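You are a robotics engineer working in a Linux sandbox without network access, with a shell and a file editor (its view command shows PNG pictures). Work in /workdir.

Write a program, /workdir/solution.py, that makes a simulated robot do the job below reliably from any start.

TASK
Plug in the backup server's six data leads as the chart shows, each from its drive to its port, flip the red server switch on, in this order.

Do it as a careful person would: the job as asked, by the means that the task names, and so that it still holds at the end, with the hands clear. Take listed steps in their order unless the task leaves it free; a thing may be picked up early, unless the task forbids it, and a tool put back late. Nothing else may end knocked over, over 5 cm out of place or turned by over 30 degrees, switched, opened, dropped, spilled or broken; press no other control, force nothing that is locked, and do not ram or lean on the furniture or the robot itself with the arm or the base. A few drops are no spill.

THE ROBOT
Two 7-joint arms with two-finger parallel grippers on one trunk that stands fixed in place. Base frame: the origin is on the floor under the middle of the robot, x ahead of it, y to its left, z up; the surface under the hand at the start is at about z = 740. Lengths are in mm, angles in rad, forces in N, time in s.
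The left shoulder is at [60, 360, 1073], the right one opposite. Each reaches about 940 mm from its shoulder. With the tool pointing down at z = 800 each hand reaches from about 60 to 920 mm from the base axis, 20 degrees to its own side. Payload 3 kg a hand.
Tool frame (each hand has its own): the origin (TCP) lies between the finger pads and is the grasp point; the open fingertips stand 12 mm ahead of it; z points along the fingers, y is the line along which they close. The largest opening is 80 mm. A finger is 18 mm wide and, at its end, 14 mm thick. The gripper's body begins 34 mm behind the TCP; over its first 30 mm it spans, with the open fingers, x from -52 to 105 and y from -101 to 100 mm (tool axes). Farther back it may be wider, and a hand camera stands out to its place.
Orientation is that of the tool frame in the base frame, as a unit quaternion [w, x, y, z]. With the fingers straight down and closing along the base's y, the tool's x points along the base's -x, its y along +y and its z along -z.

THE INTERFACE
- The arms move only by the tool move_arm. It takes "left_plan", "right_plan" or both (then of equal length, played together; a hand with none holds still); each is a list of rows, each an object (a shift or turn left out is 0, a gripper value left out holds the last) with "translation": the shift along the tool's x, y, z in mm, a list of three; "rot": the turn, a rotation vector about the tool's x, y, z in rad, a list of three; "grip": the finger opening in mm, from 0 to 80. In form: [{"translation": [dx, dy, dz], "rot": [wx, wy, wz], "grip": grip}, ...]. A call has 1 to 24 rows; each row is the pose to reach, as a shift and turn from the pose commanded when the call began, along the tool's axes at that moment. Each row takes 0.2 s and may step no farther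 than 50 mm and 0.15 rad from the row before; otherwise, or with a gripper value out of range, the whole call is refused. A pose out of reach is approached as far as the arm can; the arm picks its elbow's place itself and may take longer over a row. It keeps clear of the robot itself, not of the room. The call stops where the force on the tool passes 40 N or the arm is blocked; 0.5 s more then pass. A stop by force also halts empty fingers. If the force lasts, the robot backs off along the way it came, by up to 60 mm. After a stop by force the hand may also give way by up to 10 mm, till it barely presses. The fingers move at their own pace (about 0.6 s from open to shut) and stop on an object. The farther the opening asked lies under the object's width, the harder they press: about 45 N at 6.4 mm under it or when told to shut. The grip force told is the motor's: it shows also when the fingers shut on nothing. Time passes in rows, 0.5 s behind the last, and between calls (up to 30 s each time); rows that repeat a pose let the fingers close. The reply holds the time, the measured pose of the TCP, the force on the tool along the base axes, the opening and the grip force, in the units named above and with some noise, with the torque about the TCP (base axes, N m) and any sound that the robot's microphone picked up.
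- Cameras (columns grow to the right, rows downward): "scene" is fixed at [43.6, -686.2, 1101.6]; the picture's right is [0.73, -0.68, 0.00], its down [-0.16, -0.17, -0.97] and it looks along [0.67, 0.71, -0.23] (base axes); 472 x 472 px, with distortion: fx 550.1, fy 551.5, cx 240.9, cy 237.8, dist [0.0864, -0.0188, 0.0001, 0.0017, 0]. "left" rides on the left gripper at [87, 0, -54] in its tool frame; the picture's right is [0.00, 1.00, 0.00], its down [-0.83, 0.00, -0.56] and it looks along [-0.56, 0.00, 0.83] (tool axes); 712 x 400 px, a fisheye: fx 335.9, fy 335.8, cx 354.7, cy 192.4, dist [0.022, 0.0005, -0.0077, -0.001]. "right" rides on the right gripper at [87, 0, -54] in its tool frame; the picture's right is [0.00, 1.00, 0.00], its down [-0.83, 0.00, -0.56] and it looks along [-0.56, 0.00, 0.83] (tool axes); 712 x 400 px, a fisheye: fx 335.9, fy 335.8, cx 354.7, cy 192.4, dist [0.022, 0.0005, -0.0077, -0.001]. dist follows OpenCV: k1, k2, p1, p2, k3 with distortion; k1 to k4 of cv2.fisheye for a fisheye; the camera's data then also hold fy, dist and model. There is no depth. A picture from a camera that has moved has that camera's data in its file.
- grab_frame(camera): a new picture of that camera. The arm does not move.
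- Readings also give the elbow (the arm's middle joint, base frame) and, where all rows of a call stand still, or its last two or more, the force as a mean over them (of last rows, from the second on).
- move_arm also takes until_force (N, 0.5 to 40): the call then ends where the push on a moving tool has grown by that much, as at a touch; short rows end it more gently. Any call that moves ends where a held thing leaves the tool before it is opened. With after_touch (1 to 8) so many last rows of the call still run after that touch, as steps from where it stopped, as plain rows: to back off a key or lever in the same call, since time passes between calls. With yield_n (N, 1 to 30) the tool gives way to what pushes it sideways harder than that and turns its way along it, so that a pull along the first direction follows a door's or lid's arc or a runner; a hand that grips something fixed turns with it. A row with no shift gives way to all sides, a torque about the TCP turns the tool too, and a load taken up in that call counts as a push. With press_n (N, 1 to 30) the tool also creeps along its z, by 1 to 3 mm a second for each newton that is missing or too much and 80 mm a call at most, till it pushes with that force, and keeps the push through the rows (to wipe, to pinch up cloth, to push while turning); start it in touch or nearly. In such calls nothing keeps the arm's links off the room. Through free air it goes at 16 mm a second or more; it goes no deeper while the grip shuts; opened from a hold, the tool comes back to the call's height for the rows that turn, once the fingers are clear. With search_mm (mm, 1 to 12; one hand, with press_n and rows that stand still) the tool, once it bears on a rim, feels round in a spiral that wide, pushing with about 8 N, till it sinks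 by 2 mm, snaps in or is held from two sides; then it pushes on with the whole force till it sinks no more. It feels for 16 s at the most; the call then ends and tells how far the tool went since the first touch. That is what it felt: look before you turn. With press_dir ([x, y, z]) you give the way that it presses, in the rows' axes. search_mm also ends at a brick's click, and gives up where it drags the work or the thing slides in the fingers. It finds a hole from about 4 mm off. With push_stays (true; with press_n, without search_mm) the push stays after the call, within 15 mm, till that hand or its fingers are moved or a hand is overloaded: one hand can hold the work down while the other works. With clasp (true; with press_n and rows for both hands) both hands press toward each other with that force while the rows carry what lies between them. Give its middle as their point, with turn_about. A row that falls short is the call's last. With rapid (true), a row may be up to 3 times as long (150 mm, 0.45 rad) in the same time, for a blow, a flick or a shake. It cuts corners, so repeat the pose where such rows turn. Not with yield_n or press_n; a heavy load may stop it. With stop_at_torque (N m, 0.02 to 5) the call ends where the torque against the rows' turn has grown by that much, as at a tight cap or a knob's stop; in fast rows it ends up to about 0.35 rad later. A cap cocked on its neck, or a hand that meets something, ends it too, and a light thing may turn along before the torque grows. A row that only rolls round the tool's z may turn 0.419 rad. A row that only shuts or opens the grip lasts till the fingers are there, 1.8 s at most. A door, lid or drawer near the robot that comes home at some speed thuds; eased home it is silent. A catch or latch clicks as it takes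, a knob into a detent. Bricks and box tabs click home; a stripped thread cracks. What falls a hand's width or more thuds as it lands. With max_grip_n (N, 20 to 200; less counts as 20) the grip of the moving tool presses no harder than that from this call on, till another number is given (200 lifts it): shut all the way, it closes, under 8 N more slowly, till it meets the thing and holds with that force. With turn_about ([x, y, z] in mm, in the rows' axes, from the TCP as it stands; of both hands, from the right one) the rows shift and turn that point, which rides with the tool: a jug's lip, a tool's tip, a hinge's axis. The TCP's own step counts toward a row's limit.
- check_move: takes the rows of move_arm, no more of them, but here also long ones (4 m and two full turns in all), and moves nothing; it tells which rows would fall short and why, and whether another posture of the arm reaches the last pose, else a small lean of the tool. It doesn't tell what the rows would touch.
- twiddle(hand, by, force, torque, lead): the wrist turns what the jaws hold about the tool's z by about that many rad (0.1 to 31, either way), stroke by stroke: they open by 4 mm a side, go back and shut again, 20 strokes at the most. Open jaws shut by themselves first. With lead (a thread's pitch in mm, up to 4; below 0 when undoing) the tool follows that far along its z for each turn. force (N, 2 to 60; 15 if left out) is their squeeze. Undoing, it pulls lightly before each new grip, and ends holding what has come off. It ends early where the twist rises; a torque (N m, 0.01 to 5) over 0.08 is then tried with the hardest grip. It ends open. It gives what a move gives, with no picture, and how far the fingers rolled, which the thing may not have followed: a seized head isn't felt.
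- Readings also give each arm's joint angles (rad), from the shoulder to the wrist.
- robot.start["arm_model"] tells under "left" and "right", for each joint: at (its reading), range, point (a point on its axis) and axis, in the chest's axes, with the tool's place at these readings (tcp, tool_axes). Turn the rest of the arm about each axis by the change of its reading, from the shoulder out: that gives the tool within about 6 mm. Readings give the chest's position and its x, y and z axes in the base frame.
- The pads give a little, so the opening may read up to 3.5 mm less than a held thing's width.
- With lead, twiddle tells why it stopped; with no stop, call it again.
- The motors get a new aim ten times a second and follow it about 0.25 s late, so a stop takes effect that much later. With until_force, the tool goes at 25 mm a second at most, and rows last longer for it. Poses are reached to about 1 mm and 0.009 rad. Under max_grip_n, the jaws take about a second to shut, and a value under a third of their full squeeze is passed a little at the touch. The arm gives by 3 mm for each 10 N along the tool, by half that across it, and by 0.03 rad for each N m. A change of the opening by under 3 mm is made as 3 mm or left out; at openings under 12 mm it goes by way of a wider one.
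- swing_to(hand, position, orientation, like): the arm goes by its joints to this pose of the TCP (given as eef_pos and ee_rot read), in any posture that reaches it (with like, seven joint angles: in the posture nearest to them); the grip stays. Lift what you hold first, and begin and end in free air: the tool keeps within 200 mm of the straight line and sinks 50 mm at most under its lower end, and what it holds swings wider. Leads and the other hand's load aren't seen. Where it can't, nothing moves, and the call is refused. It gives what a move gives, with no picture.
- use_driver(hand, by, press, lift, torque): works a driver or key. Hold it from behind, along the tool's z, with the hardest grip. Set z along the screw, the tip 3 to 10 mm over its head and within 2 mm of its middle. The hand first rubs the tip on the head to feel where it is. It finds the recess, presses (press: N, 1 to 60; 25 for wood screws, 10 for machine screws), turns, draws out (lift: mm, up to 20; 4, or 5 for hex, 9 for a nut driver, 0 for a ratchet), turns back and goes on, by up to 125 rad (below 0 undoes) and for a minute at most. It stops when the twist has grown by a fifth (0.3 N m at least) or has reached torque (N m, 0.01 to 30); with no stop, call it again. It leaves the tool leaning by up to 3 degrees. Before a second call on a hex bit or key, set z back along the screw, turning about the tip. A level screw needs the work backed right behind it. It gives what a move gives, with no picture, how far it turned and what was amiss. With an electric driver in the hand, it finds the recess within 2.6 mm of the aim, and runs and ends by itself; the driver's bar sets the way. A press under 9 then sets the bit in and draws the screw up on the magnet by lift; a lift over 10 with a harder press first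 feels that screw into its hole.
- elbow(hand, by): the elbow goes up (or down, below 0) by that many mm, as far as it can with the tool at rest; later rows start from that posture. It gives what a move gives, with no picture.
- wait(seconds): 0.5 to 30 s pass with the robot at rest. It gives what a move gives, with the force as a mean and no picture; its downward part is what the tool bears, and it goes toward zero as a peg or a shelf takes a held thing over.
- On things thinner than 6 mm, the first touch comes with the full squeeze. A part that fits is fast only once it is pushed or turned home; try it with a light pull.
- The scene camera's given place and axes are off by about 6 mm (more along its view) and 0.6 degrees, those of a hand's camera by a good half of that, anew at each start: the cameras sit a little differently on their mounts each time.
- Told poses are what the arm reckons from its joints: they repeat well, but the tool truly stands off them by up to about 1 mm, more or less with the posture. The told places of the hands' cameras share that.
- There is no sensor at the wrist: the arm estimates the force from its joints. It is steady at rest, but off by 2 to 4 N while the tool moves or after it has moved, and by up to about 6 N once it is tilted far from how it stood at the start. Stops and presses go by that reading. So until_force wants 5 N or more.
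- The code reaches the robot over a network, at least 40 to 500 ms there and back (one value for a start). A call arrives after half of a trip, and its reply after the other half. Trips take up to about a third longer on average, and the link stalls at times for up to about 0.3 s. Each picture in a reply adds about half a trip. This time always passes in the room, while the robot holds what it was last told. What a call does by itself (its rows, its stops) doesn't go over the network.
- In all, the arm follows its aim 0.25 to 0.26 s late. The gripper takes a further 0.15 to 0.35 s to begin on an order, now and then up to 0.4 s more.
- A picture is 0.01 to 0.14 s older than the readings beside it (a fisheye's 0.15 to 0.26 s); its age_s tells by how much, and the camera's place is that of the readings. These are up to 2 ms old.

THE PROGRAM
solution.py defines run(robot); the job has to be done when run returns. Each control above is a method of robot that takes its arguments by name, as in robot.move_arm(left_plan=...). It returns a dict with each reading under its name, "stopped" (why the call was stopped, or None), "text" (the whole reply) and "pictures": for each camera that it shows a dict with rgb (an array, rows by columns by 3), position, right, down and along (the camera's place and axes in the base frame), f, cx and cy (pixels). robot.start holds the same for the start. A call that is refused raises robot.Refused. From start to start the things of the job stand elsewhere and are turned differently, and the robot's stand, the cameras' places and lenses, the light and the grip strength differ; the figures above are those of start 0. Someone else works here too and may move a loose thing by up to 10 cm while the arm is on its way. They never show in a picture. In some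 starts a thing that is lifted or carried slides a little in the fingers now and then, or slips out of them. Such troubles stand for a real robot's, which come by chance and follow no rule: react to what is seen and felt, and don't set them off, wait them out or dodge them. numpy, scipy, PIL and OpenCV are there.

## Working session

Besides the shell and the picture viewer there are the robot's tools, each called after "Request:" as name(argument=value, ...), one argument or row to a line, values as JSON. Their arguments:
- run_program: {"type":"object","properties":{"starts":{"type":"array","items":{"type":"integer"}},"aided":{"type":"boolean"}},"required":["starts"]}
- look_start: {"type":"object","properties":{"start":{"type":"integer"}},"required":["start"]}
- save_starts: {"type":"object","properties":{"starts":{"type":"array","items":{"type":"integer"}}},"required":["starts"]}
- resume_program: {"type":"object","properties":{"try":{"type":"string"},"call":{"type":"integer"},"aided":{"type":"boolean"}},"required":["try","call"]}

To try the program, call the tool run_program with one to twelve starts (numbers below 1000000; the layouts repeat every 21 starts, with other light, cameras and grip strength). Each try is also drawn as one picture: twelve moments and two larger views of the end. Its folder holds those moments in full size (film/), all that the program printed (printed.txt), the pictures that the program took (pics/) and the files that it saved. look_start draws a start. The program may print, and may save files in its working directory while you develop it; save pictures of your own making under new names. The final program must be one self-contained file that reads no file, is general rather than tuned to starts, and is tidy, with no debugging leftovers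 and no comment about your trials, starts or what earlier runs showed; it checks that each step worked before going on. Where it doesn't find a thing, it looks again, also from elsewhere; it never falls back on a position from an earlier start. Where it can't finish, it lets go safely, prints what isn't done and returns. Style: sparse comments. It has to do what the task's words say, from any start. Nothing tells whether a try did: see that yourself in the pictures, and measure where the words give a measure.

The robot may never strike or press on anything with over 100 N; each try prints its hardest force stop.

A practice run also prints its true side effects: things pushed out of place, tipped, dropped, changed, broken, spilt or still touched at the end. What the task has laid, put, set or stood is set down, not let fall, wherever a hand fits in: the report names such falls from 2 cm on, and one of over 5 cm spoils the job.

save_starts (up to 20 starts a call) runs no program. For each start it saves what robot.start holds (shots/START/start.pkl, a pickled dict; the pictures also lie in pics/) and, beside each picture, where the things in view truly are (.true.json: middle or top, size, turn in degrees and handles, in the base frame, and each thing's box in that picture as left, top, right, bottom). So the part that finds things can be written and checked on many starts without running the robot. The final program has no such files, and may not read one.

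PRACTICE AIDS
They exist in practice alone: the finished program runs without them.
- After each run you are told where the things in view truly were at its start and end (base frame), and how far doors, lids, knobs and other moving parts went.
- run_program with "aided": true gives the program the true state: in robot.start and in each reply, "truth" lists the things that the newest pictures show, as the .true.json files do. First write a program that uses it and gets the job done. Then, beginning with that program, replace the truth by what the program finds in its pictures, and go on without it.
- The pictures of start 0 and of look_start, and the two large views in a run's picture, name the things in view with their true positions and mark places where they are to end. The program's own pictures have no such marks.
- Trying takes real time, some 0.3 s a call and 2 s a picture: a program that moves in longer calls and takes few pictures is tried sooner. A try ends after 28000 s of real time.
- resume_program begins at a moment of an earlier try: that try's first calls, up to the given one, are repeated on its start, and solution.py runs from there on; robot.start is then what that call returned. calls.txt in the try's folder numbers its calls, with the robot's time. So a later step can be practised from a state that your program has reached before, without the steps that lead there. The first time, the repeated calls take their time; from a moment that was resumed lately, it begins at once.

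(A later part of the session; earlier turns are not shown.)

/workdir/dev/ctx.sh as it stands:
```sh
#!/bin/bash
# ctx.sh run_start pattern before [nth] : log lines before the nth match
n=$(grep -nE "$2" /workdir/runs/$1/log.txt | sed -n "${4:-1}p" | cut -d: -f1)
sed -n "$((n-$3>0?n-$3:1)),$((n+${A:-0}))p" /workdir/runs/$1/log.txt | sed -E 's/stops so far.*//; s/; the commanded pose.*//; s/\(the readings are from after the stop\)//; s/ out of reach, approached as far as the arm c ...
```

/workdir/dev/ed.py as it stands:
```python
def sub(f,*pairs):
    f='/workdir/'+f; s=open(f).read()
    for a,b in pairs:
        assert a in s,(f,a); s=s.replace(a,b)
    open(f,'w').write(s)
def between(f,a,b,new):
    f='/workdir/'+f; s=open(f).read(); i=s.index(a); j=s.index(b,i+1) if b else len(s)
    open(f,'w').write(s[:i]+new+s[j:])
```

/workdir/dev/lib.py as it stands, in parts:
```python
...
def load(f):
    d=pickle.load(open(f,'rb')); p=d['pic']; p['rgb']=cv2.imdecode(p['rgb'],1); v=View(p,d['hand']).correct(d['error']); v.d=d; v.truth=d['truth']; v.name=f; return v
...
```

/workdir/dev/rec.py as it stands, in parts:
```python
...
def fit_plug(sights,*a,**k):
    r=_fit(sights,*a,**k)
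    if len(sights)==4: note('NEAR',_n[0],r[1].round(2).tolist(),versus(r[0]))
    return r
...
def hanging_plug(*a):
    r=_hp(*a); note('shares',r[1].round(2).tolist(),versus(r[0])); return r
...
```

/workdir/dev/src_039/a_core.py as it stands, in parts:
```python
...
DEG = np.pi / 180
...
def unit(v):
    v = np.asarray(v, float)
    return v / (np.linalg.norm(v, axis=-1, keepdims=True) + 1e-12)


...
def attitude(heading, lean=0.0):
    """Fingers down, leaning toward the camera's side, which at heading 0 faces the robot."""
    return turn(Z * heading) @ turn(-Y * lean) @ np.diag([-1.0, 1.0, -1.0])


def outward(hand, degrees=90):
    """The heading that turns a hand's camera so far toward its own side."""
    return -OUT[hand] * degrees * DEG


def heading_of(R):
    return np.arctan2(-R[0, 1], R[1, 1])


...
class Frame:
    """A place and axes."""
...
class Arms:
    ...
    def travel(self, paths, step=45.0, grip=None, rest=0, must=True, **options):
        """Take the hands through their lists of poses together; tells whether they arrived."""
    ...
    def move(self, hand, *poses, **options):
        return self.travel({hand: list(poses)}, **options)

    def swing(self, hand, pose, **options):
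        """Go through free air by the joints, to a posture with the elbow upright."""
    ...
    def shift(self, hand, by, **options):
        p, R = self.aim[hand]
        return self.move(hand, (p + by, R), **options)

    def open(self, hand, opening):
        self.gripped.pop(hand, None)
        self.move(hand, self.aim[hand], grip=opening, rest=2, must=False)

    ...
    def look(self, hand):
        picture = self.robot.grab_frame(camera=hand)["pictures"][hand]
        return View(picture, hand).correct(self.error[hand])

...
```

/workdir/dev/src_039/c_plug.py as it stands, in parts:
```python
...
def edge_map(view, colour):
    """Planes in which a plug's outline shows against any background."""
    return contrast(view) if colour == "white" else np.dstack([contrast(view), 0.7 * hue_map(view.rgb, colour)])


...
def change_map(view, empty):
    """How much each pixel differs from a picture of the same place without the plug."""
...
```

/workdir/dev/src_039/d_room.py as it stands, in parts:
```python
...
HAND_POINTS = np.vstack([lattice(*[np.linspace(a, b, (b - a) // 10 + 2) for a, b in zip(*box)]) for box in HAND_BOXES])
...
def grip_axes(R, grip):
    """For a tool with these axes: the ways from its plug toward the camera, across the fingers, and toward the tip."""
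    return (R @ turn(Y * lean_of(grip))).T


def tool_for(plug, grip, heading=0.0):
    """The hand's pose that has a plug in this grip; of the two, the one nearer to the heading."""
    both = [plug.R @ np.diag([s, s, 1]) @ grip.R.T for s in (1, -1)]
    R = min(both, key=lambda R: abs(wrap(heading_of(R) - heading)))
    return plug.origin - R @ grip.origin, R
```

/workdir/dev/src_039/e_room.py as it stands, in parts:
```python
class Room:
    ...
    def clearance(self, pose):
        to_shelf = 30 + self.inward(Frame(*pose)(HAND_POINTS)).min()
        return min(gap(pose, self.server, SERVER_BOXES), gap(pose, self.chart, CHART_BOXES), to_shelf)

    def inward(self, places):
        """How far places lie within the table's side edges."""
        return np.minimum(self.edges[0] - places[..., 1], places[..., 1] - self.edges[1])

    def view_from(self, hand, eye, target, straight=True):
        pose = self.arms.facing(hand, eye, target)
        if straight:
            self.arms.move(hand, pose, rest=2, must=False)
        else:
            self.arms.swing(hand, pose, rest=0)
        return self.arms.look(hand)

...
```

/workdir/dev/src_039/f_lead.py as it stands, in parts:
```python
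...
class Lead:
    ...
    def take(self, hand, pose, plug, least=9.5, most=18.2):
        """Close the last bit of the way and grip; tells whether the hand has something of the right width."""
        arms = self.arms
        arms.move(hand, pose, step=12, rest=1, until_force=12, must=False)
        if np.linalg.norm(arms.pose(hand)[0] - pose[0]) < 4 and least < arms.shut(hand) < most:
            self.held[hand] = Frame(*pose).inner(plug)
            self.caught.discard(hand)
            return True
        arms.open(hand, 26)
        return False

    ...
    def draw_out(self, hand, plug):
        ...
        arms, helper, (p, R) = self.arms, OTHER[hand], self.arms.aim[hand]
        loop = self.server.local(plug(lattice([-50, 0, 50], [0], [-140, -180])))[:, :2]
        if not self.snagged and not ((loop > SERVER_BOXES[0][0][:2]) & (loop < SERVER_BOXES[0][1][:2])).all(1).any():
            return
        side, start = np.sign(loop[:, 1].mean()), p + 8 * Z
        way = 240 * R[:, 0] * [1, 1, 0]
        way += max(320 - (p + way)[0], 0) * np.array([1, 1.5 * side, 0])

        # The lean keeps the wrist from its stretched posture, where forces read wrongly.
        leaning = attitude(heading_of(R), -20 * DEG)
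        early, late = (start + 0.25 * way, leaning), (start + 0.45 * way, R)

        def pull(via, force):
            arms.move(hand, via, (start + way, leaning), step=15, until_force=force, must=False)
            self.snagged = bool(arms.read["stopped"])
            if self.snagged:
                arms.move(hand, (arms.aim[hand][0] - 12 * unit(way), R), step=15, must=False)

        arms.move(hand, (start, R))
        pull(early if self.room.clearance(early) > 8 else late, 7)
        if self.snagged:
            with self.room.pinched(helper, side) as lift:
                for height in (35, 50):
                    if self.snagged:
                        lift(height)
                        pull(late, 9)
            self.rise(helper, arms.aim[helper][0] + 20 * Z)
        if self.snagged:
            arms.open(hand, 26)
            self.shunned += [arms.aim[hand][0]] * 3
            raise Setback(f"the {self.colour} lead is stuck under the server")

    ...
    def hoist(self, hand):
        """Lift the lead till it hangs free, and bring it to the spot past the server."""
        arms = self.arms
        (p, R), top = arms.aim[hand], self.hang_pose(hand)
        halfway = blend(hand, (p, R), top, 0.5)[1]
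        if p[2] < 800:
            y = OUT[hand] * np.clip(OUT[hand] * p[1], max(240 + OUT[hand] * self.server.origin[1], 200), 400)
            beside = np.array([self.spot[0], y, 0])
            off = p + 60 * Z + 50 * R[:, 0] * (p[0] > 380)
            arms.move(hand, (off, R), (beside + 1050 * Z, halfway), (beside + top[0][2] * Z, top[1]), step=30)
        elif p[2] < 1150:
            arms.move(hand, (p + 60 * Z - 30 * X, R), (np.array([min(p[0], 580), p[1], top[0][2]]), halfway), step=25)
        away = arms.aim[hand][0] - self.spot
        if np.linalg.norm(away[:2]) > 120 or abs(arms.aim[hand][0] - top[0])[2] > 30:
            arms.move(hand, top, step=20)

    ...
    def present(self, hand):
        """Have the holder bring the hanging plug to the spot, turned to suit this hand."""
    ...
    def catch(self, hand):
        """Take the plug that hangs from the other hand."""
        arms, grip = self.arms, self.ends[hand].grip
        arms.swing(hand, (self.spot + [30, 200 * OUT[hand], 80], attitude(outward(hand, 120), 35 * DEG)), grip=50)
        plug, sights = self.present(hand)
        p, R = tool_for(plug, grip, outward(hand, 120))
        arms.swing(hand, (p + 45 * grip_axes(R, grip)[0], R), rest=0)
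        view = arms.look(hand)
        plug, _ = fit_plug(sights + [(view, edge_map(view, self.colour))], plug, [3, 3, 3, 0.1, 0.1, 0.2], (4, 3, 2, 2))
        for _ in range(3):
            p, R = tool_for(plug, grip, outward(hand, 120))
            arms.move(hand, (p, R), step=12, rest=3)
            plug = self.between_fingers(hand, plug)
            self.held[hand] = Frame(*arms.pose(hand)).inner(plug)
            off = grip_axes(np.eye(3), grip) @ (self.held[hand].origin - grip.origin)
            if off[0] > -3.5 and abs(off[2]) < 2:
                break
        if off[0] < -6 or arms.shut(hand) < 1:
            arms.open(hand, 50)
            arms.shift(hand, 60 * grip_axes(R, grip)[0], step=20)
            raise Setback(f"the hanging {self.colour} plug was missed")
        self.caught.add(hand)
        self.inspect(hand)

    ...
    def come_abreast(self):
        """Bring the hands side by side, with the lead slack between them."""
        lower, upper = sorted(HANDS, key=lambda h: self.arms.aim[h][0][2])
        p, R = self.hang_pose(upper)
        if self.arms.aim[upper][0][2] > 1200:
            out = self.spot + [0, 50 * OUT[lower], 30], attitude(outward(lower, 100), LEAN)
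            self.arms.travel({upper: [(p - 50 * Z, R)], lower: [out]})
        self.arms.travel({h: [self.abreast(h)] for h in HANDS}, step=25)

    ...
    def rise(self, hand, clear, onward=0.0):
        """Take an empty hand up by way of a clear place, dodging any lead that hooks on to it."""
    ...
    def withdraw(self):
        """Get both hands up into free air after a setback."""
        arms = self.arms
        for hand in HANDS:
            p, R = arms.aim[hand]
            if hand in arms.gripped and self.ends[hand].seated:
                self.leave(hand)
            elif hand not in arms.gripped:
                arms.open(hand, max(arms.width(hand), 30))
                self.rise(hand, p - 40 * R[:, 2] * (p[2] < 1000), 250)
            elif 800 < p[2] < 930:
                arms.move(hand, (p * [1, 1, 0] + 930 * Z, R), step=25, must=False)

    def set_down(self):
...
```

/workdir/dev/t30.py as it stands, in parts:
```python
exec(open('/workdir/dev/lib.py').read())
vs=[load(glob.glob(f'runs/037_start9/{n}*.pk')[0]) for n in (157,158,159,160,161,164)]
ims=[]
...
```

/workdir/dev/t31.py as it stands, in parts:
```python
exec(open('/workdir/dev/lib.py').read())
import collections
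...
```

View /workdir/runs/039_start38/film.png

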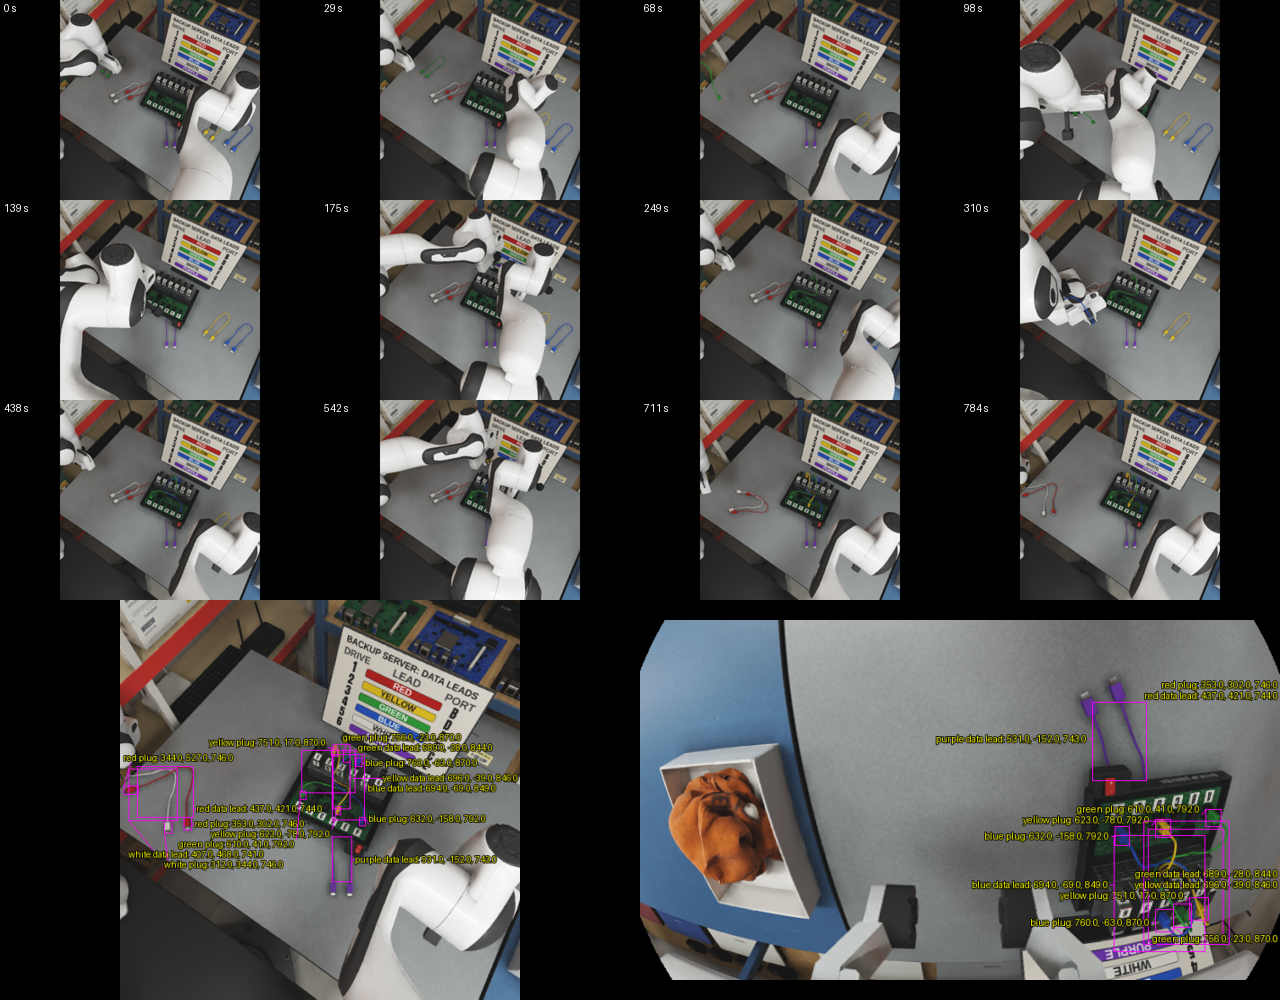

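```bash
cd /workdir && Q=1 A=14 dev/ctx.sh 039_start22 "SETBACK" 22 | cut -c1-200; echo; A=30 dev/ctx.sh 039_start31 "SETBACK" 50 | grep -v -E "hanging (swin|move)" | cut -c1-200; grep -h NEAR runs/039*/log.txt | sed -E 's/.*NEAR ([0-9]+) \[(.*)\] (d\[.*\]|no truth).*yaw(\S+).*/\2 \3 \4/' | grep -v NEAR | sort -t, -k4 -n | head -20
```

```text
1081.0 pcatch move l p[ 458    0 1258] hd-174 ln0 w12.0 F[-3  1  0] el[  97  308 1393] q[ 0.1 -0.1  0.6  1.7  0.1  1.5 -2.3] 
1084.4 pcatch move l p[ 447  -37 1250] hd150 ln0 w12.0 F[-2  1  0] el[ 114  302 1390] q[ 0.1 -0.   0.7  1.6  0.   1.5 -2.9] 
1084.4 phanging swin r p[ 417  -94 1005] hd100 ln43 w49.9 F[0 1 0] el[  66 -366 1399] q[ 0.6 -0.2 -0.1  2.6  1.   0.8 -2. ] 
1088.1 phanging move r p[ 479  -54 1006] hd146 ln43 w49.9 F[0 1 0] el[ 267 -446 1311] q[ 2.4 -0.7 -1.8  2.   0.1  1.2 -2. ] 
1089.4 phanging elbo r p[ 479  -52 1006] hd146 ln43 w49.9 F[-1  2  0] el[ 233 -384 1349] q[ 2.6 -0.4 -2.1  2.   0.3  1.3 -2.2] right hand: row 1
1089.4 phanging swin r p[ 479  -52 1006] hd146 ln43 w49.9 F[-1  2  0] el[ 233 -384 1349] q[ 2.6 -0.4 -2.1  2.   0.3  1.3 -2.2] right hand: row 1
1091.5 phanging move r p[ 452  -80 1006] hd123 ln43 w49.9 F[ 0  1 -1] el[ 181 -446 1364] q[ 1.9 -0.4 -1.5  2.4  0.4  0.9 -1.9] 
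1092.6 phanging elbo r p[ 452  -80 1006] hd123 ln43 w49.9 F[0 1 0] el[ 161 -400 1381] q[ 1.9 -0.3 -1.5  2.3  0.6  1.  -2.1] right hand: row 1
1096.0 phanging swin r p[ 417  -94 1005] hd100 ln43 w49.9 F[ 0  1 -1] el[  66 -367 1399] q[ 0.6 -0.2 -0.1  2.6  1.   0.8 -2. ] 
1096.8 phanging move r p[ 417  -94 1005] hd100 ln43 w49.9 F[ 0  1 -1] el[  66 -367 1399] q[ 0.6 -0.2 -0.1  2.6  1.   0.8 -2. ] 
   # shares [0.82, 0.93, 0.99] d[-0.3 -0.1 -0.4] yaw1 tilt21/22
   # HANG 174 [-5. -1.  0.] d[-0.3 -0.1 -0.4] yaw1 tilt21/22 bend [-19.  -3.   7.]
   # TWIST 0
1099.7 pcatch swin r p[432 -35 923] hd141 ln64 w49.9 F[ 1  2 -1] el[ 255 -286 1324] q[ 0.3  0.4  0.1  2.   0.8  1.5 -2.3] 
1100.5 pcatch move r p[432 -35 924] hd140 ln64 w49.9 F[ 1  3 -1] el[ 255 -287 1325] q[ 0.3  0.4  0.1  2.   0.8  1.5 -2.3] 
   # NEAR 175 [0.77, 0.93, 0.99, 0.84] d[-0.4  0.4 -0.5] yaw1 tilt21/22
1103.2 pcatch move r p[401  -5 936] hd141 ln64 w49.9 F[ 0  2 -2] el[ 244 -293 1335] q[ 0.2  0.4  0.3  2.1  0.8  1.5 -2.3] 
   # AROUND 176 moved [-1.1  0.1  0.1] d[-1.3  1.  -0.3] yaw1 tilt21/22
1105.5 pcatch move r p[401  -5 936] hd141 ln64 w12.0 F[ 0  2 -2] el[ 244 -293 1335] q[ 0.2  0.4  0.3  2.1  0.8  1.5 -2.3] 
   # HELD 177 right off [-0.8  0.7  0. ] lean 47 w 12.0 True d[-0.6  0.2 -0.2] yaw-1 tilt21/22
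1106.6 pto_drive move l p[ 448  -37 1250] hd150 ln0 w12.0 F[-2  0 -1] el[ 114  302 1390] q[ 0.1 -0.   0.7  1.6  0.   1.5 -2.9] left hand: row 1 (row 1: the arm would meet the other arm; short by 8.0 m
1106.6 pto_drive move r p[401  -8 937] hd138 ln63 w12.0 F[ 0  2 -1] el[ 238 -302 1341] q[ 0.2  0.4  0.3  2.1  0.8  1.4 -2.3] left hand: row 1 (row 1: the arm would meet the other arm; short by 8.0 mm 
   # SETBACK to_drive a move ended early: out of reach
1110.3 pto_drive move l p[ 400   67 1200] hd-90 ln0 w12.0 F[-2 -1 -1] el[ -22  292 1382] q[-0.2 -0.5  0.7  2.1  0.3  1.4 -1.1] 
1110.3 pto_drive move r p[400 -50 960] hd100 ln48 w12.0 F[-1  1 -1] el[  94 -324 1396] q[ 0.2 -0.1  0.4  2.6  1.3  0.8 -2.2] 
1112.2 pto_drive move l p[ 399  109 1089] hd-90 ln25 w12.0 F[-1  0  0] el[ -48  320 1379] q[-0.  -0.6  0.5  2.6  0.8  1.  -1.5] 
1112.2 pto_drive move r p[ 400 -109 1091] hd90 ln25 w12.0 F[ 1  2 -2] el[ -42 -335 1382] q[ 0.1 -0.5  0.4  2.6  0.7  1.  -1.5] 
1115.6 pto_drive move l p[ 676  120 1039] hd-90 ln0 w12.0 F[-2  1  0] el[ 257  334 1333] q[-0.1  0.4  0.5  1.6 -0.2  1.1 -1.1] 
1115.6 pto_drive move r p[ 762  -71 1017] hd7 ln47 w12.0 F[ 0  0 -1] el[ 235 -209 1304] q[ 0.9  0.6 -0.6  1.9 -0.1  0.   0.5] 
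   # FOLLOW 179 n 135 d [0.2 0.5 0.5] [0.2 0.4 0.5] yaw 0.04 
1119.2 pto_drive move r p[762 -72 907] hd7 ln47 w12.0 F[-1  0 -1] el[ 269 -181 1249] q[ 0.9  0.8 -0.5  1.8 -0.  -0.2  0.5] 
   # HELD 180 right off [-0.9  0.6  0. ] lean 47 w 12.0 True no truth
1121.3 pinsert move r p[762 -71 890] hd7 ln47 w12.0 F[ 0  0 -1] el[ 274 -176 1237] q[ 0.9  0.8 -0.5  1.8 -0.  -0.2  0.5] 
1123.5 ppress move r p[763 -71 877] hd7 ln48 w12.0 F[ 0 -1 22] el[ 279 -172 1226] q[ 0.9  0.9 -0.5  1.8 -0.  -0.2  0.6] heard: snap
1124.6 ppress move r p[763 -71 877] hd7 ln47 w12.0 F[ 0 -1 13] el[ 279 -172 1227] q[ 0.9  0.9 -0.5  1.8 -0.  -0.2  0.6] 
   # PRESS right {'press_n': 25} True depth 9.3
1127.2 pleave move r p[763 -71 877] hd7 ln47 w25.9 F[ 0 -1  0] el[ 279 -173 1227] q[ 0.9  0.9 -0.5  1.8 -0.  -0.2  0.6] 

   # TWIST 0
  83.9 gcatch swin r p[414 -48 940] hd111 ln44 w50.0 F[ 2 -3 -1] 
  84.6 gcatch move r p[414 -48 940] hd111 ln44 w50.0 F[ 2 -3 -1] 
   # NEAR 24 [0.96, 0.93, 0.93, 0.95] d[-1.3  0.2  0.2] yaw-0 tilt3/2
  86.7 gcatch move r p[398  -7 938] hd112 ln45 w50.0 F[ 1 -3 -1] 
   # AROUND 25 moved [0.  0.1 0.2] d[-1.3  0.1 -0. ] yaw-0 tilt3/2
  88.9 gcatch move r p[398  -7 938] hd112 ln45 w11.2 F[ 2 -2 -1] 
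   # HELD 26 right off [0.1 0.  1. ] lean 46 w 11.2 True d[-1.3  0.6 -0.2] yaw-0 tilt2/2
  92.7 glet_hang move l p[ 401   67 1235] hd-90 ln0 w16.2 F[-1  1  1] 
  92.7 glet_hang move r p[400 -50 960] hd100 ln48 w11.2 F[ 2  0 -2] 
  94.8 glet_hang move l p[ 400  111 1090] hd-90 ln25 w16.2 F[ 0 -1  1] 
  94.8 glet_hang move r p[ 400 -110 1090] hd90 ln25 w11.2 F[ 0 -1 -1] 
  96.9 glet_hang move l p[400   0 955] hd-105 ln70 w16.2 F[2 0 1] 
  96.9 glet_hang move r p[ 400  -68 1250] hd90 ln0 w11.2 F[ 0 -1 -1] 
  98.4 glet_hang move l p[400   0 955] hd-105 ln70 w50.0 F[2 0 1] 
 100.0 glet_hang move l p[430 130 960] hd-110 ln48 w50.0 F[ 1 -2  0] 
 101.5 gcatch swin l p[ 430  200 1010] hd-120 ln35 w50.0 F[ 1 -2  0] 
 102.3 gcatch move l p[ 430  200 1010] hd-120 ln35 w50.0 F[ 0 -2  0] 
   # shares [0.87, 0.81, 0.96] d[ 0.4 -0.4 -0.5] yaw2 tilt11/12
   # HANG 29 [11. -2.  1.] d[ 0.4 -0.4 -0.5] yaw2 tilt11/12 bend [-13.   1.   2.]
   # TWIST 81
 112.4 gcatch move r p[ 455  -38 1255] hd153 ln0 w11.2 F[ 0 -1  0] 
 115.2 gcatch move r p[ 462  -21 1248] hd171 ln0 w11.2 F[ 0 -1  0] 
   # shares [0.87, 0.61, 0.92] d[ 0.1 -0.6 -0.3] yaw-4 tilt11/11
   # shares [0.9, 0.57, 0.91] d[ 0.3  0.1 -0.2] yaw-5 tilt10/11
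   # shares [0.36, 0.88, 0.96] d[-0.4  0.2 -0.3] yaw2 tilt13/11
   # SETBACK hanging the hanging green plug was not seen
 140.1 gwithdraw move l p[ 416   94 1004] hd-100 ln43 w50.0 F[ 2 -1 -1] 
 153.8 grise move l p[ 417  348 1070] hd-100 ln43 w50.0 F[ 0 -1  0] 
 157.4 grise swin l p[ 470  350 1071] hd-0 ln8 w50.0 F[0 0 0] 
 161.2 gcatch swin l p[ 430  200 1010] hd-120 ln35 w50.0 F[0 1 1] 
 162.0 gcatch move l p[ 430  200 1010] hd-120 ln35 w50.0 F[0 1 1] 
   # shares [0.91, 0.91, 0.96] d[-0.5  0.4 -0.5] yaw3 tilt12/11
   # HANG 41 [ 4. -1. -1.] d[-0.5  0.4 -0.5] yaw3 tilt12/11 bend [ -4. -14.   3.]
   # TWIST 0
 171.0 gcatch swin l p[427  44 926] hd-117 ln61 w50.0 F[1 0 0] 
 171.8 gcatch move l p[426  44 926] hd-117 ln62 w50.0 F[1 0 0] 
   # NEAR 42 [0.92, 0.91, 0.95, 0.91] d[-0.3  0.5 -0.3] yaw1 tilt11/11
 173.9 gcatch move l p[406   5 936] hd-119 ln61 w50.0 F[2 1 0] 
   # AROUND 43 moved [-0.1  0.3  0.1] d[-0.2  0.2 -0.3] yaw0 tilt11/11
 175.9 gcatch move l p[406   5 936] hd-119 ln61 w16.2 F[2 1 0] 
   # HELD 44 left off [0.2 0.7 0.2] lean 50 w 16.2 True d[ 0.1  0.4 -0.2] yaw1 tilt11/11
 178.7 gto_drive move l p[400  51 960] hd-100 ln48 w16.2 F[ 0 -3 -1] 
 178.7 gto_drive move r p[ 400  -67 1200] hd90 ln0 w11.2 F[1 1 0] 
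 180.6 gto_drive move l p[ 400  110 1090] hd-90 ln25 w16.2 F[-1 -1  0] 
 180.6 gto_drive move r p[ 400 -111 1090] hd90 ln25 w11.2 F[ 1 -1  0] 
 184.4 gto_drive move l p[ 756  -50 1017] hd-90 ln20 w16.2 F[0 0 0] 
 184.4 gto_drive move r p[ 703 -261 1041] hd90 ln0 w11.2 F[-1  0  0] 
   # FOLLOW 46 n 368 d [0.6 0.7 0.7] [0.6 0.7 0.7] yaw 0.01 
 187.9 gto_drive move l p[757 -51 907] hd-86 ln50 w16.2 F[ 0 -1  1] 
   # HELD 47 left off [0.2 0.7 0.4] lean 50 w 16.2 True d[ 0.3 -0.1 -0.4] yaw-0 tilt0/3
0.91, 0.84, 0.91, 0.52 d[-2.3  0.6 -0.1] -0
0.69, 0.89, 0.95, 0.7 d[-1.5  1.1 -0.1] -3
0.92, 0.77, 0.92, 0.73 d[-0.2 -0.2 -1.3] -8
0.74, 0.91, 0.95, 0.74 d[ 0.3 -1.  -1.1] -6
0.85, 0.71, 0.94, 0.77 d[ 0.5 -0.7 -1. ] 2
0.96, 0.88, 0.9, 0.79 d[ 0.2 -1.  -0.7] 2
0.92, 0.77, 0.89, 0.82 d[-1.1  0.1 -0.4] 0
0.83, 0.54, 0.92, 0.83 d[ 0.3 -0.4 -1.6] -2
0.83, 0.91, 0.84, 0.83 d[-0.4 -0.6 -0.8] 4
0.9, 0.9, 0.88, 0.83 d[-1.5  1.  -0. ] 1
0.77, 0.93, 0.99, 0.84 d[-0.4  0.4 -0.5] 1
0.88, 0.9, 0.94, 0.84 d[-1.3 -0.7  0.4] 3
0.95, 0.86, 0.96, 0.84 d[-0.8 -0.2  0.2] 1
0.93, 0.97, 0.95, 0.85 d[ 0.8 -0.8 -0. ] 1
0.77, 0.92, 0.81, 0.86 d[-0.1  0.1 -0.6] 2
0.92, 0.8, 0.86, 0.86 d[ 0.5  0.5 -1.5] 3
0.79, 0.77, 0.88, 0.87 d[-0.3  1.6 -0.4] 1
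0.78, 0.9, 0.89, 0.88 d[-1.4  1.4  0.2] -3
0.82, 0.76, 0.93, 0.88 d[-0.8 -1.4  0.2] 1
0.85, 0.85, 0.93, 0.89 d[-1.6  0.1 -0.1] 3
```

```bash
cd /workdir && python3 - <<'EOF'
exec(open('dev/ed.py').read())
F='src/f_lead.py'
sub('src/e_room.py',("    def view_from(self","""    def off_shelf(self, p, R):
        \"\"\"The pose, moved in as far as is needed to have the whole hand over the table.\"\"\"
        return p - np.sign(p[1]) * max(10 - self.inward(Frame(p, R)(HAND_POINTS)).min(), 0) * Y, R

    def view_from(self"""))
between(F,"        # The lean keeps the wrist","        if self.snagged:\n            with","""        # The lean keeps the wrist from its stretched posture, where forces read wrongly.
        leaning = attitude(heading_of(R), -20 * DEG)
        end = self.room.off_shelf(start + way, leaning)[0]

        def pull(via, height, force):
            arms.move(hand, via, (end + height * Z, leaning), step=15, until_force=force, must=False)
            self.snagged = bool(arms.read["stopped"])
            if self.snagged:
                arms.shift(hand, -12 * unit(way), step=15, must=False)

        arms.move(hand, (start + 16 * Z, R))
        early, late = (start + 0.25 * (end - start) + 20 * Z, leaning), (start + 0.45 * (end - start), R)
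        pull(early if self.room.clearance(early) > 8 else (late[0] + 20 * Z, R), 25, 7)
        if self.snagged:
            arms.move(hand, (arms.aim[hand][0] * [1, 1, 0] + start[2] * Z, R), step=5, until_force=9, must=False)
""")
sub(F,("        if self.snagged:\n            with self.room.pinched","            with self.room.pinched"),
("pull(late, 9)","pull(late, 0, 9)"),
("arms.move(hand, pose, step=12, rest=1, until_force=12, must=False)","arms.move(hand, pose, step=3, rest=1, until_force=12, must=False)"),
("""            off = p + 60 * Z + 50 * R[:, 0] * (p[0] > 380)
            arms.move(hand, (off, R), (beside""","""            off = self.room.off_shelf(p + 60 * Z + 50 * R[:, 0] * (p[0] > 380), R)
            arms.move(hand, off, (beside"""),
("""        plug, sights = self.present(hand)
        p, R = tool_for(plug, grip, outward(hand, 120))
        arms.swing(hand, (p + 45 * grip_axes(R, grip)[0], R), rest=0)
        view = arms.look(hand)
        plug, _ = fit_plug(sights + [(view, edge_map(view, self.colour))], plug, [3, 3, 3, 0.1, 0.1, 0.2], (4, 3, 2, 2))
""","""        for _ in range(2):
            plug, sights = self.present(hand)
            p, R = tool_for(plug, grip, outward(hand, 120))
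            arms.swing(hand, (p + 45 * grip_axes(R, grip)[0], R), rest=0)
            view = arms.look(hand)
            plug, shares = fit_plug(sights + [(view, edge_map(view, self.colour))], plug, [3, 3, 3, 0.1, 0.1, 0.2], (4, 3, 2, 2))
            if shares[-1] > 0.6:
                break
"""),
("""            self.arms.travel({upper: [(p - 50 * Z, R)], lower: [out]})
""","""            now = self.arms.aim[upper]
            self.arms.travel({upper: [(now[0] - 20 * Z, now[1]), (p - 50 * Z, R)], lower: [out, out]})
"""),
("""                self.rise(hand, p - 40 * R[:, 2] * (p[2] < 1000), 250)
            elif 800 < p[2] < 930:
                arms.move(hand, (p * [1, 1, 0] + 930 * Z, R), step=25, must=False)
""","""                self.rise(hand, self.room.off_shelf(p - 40 * R[:, 2] * (p[2] < 1000), R)[0], 250)
            elif 800 < p[2] < 930:
                p, R = self.room.off_shelf(p, R)
                arms.move(hand, (p, R), (p * [1, 1, 0] + 930 * Z, R), step=25, must=False)
"""),
)
EOF
sed -n '/def draw_out/,/def hang_pose/p' src/f_lead.py
cat > dev/t33.py <<'EOF'
exec(open('/workdir/dev/lib.py').read())
vs=[load(glob.glob(f'runs/037_start9/{n}*.pk')[0]) for n in (157,158,159,160)]
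em=[load(glob.glob(f'runs/037_start9/{n}*.pk')[0]) for n in (151,152,153)]
masks=[(v,change_map(v,e)) for v,e in zip(vs,em)]; edges=[(v,edge_map(v,'white')) for v in vs]
plug,sh=hanging_plug(masks,edges[:3],vs[0].d['spot'],(60,60,48)); print(sh)
print(fit_plug(edges,plug,[3,3,3,.1,.1,.2],(4,3,2,2))[1])
EOF
python3 dev/t33.py
```

```text
    def draw_out(self, hand, plug):
        """Draw a loop that lies under the server out along the table, if need be from under a raised foot."""
        arms, helper, (p, R) = self.arms, OTHER[hand], self.arms.aim[hand]
        loop = self.server.local(plug(lattice([-50, 0, 50], [0], [-140, -180])))[:, :2]
        if not self.snagged and not ((loop > SERVER_BOXES[0][0][:2]) & (loop < SERVER_BOXES[0][1][:2])).all(1).any():
            return
        side, start = np.sign(loop[:, 1].mean()), p + 8 * Z
        way = 240 * R[:, 0] * [1, 1, 0]
        way += max(320 - (p + way)[0], 0) * np.array([1, 1.5 * side, 0])

        # The lean keeps the wrist from its stretched posture, where forces read wrongly.
        leaning = attitude(heading_of(R), -20 * DEG)
        end = self.room.off_shelf(start + way, leaning)[0]

        def pull(via, height, force):
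            arms.move(hand, via, (end + height * Z, leaning), step=15, until_force=force, must=False)
            self.snagged = bool(arms.read["stopped"])
            if self.snagged:
                arms.shift(hand, -12 * unit(way), step=15, must=False)

        arms.move(hand, (start + 16 * Z, R))
        early, late = (start + 0.25 * (end - start) + 20 * Z, leaning), (start + 0.45 * (end - start), R)
        pull(early if self.room.clearance(early) > 8 else (late[0] + 20 * Z, R), 25, 7)
        if self.snagged:
            arms.move(hand, (arms.aim[hand][0] * [1, 1, 0] + start[2] * Z, R), step=5, until_force=9, must=False)
            with self.room.pinched(helper, side) as lift:
                for height in (35, 50):
                    if self.snagged:
                        lift(height)
                        pull(late, 0, 9)
            self.rise(helper, arms.aim[helper][0] + 20 * Z)
        if self.snagged:
            arms.open(hand, 26)
            self.shunned += [arms.aim[hand][0]] * 3
            raise Setback(f"the {self.colour} lead is stuck under the server")

    def hang_pose(self, hand):
[0.78 0.81 0.88]
[0.75 0.78 0.89 0.25]
```

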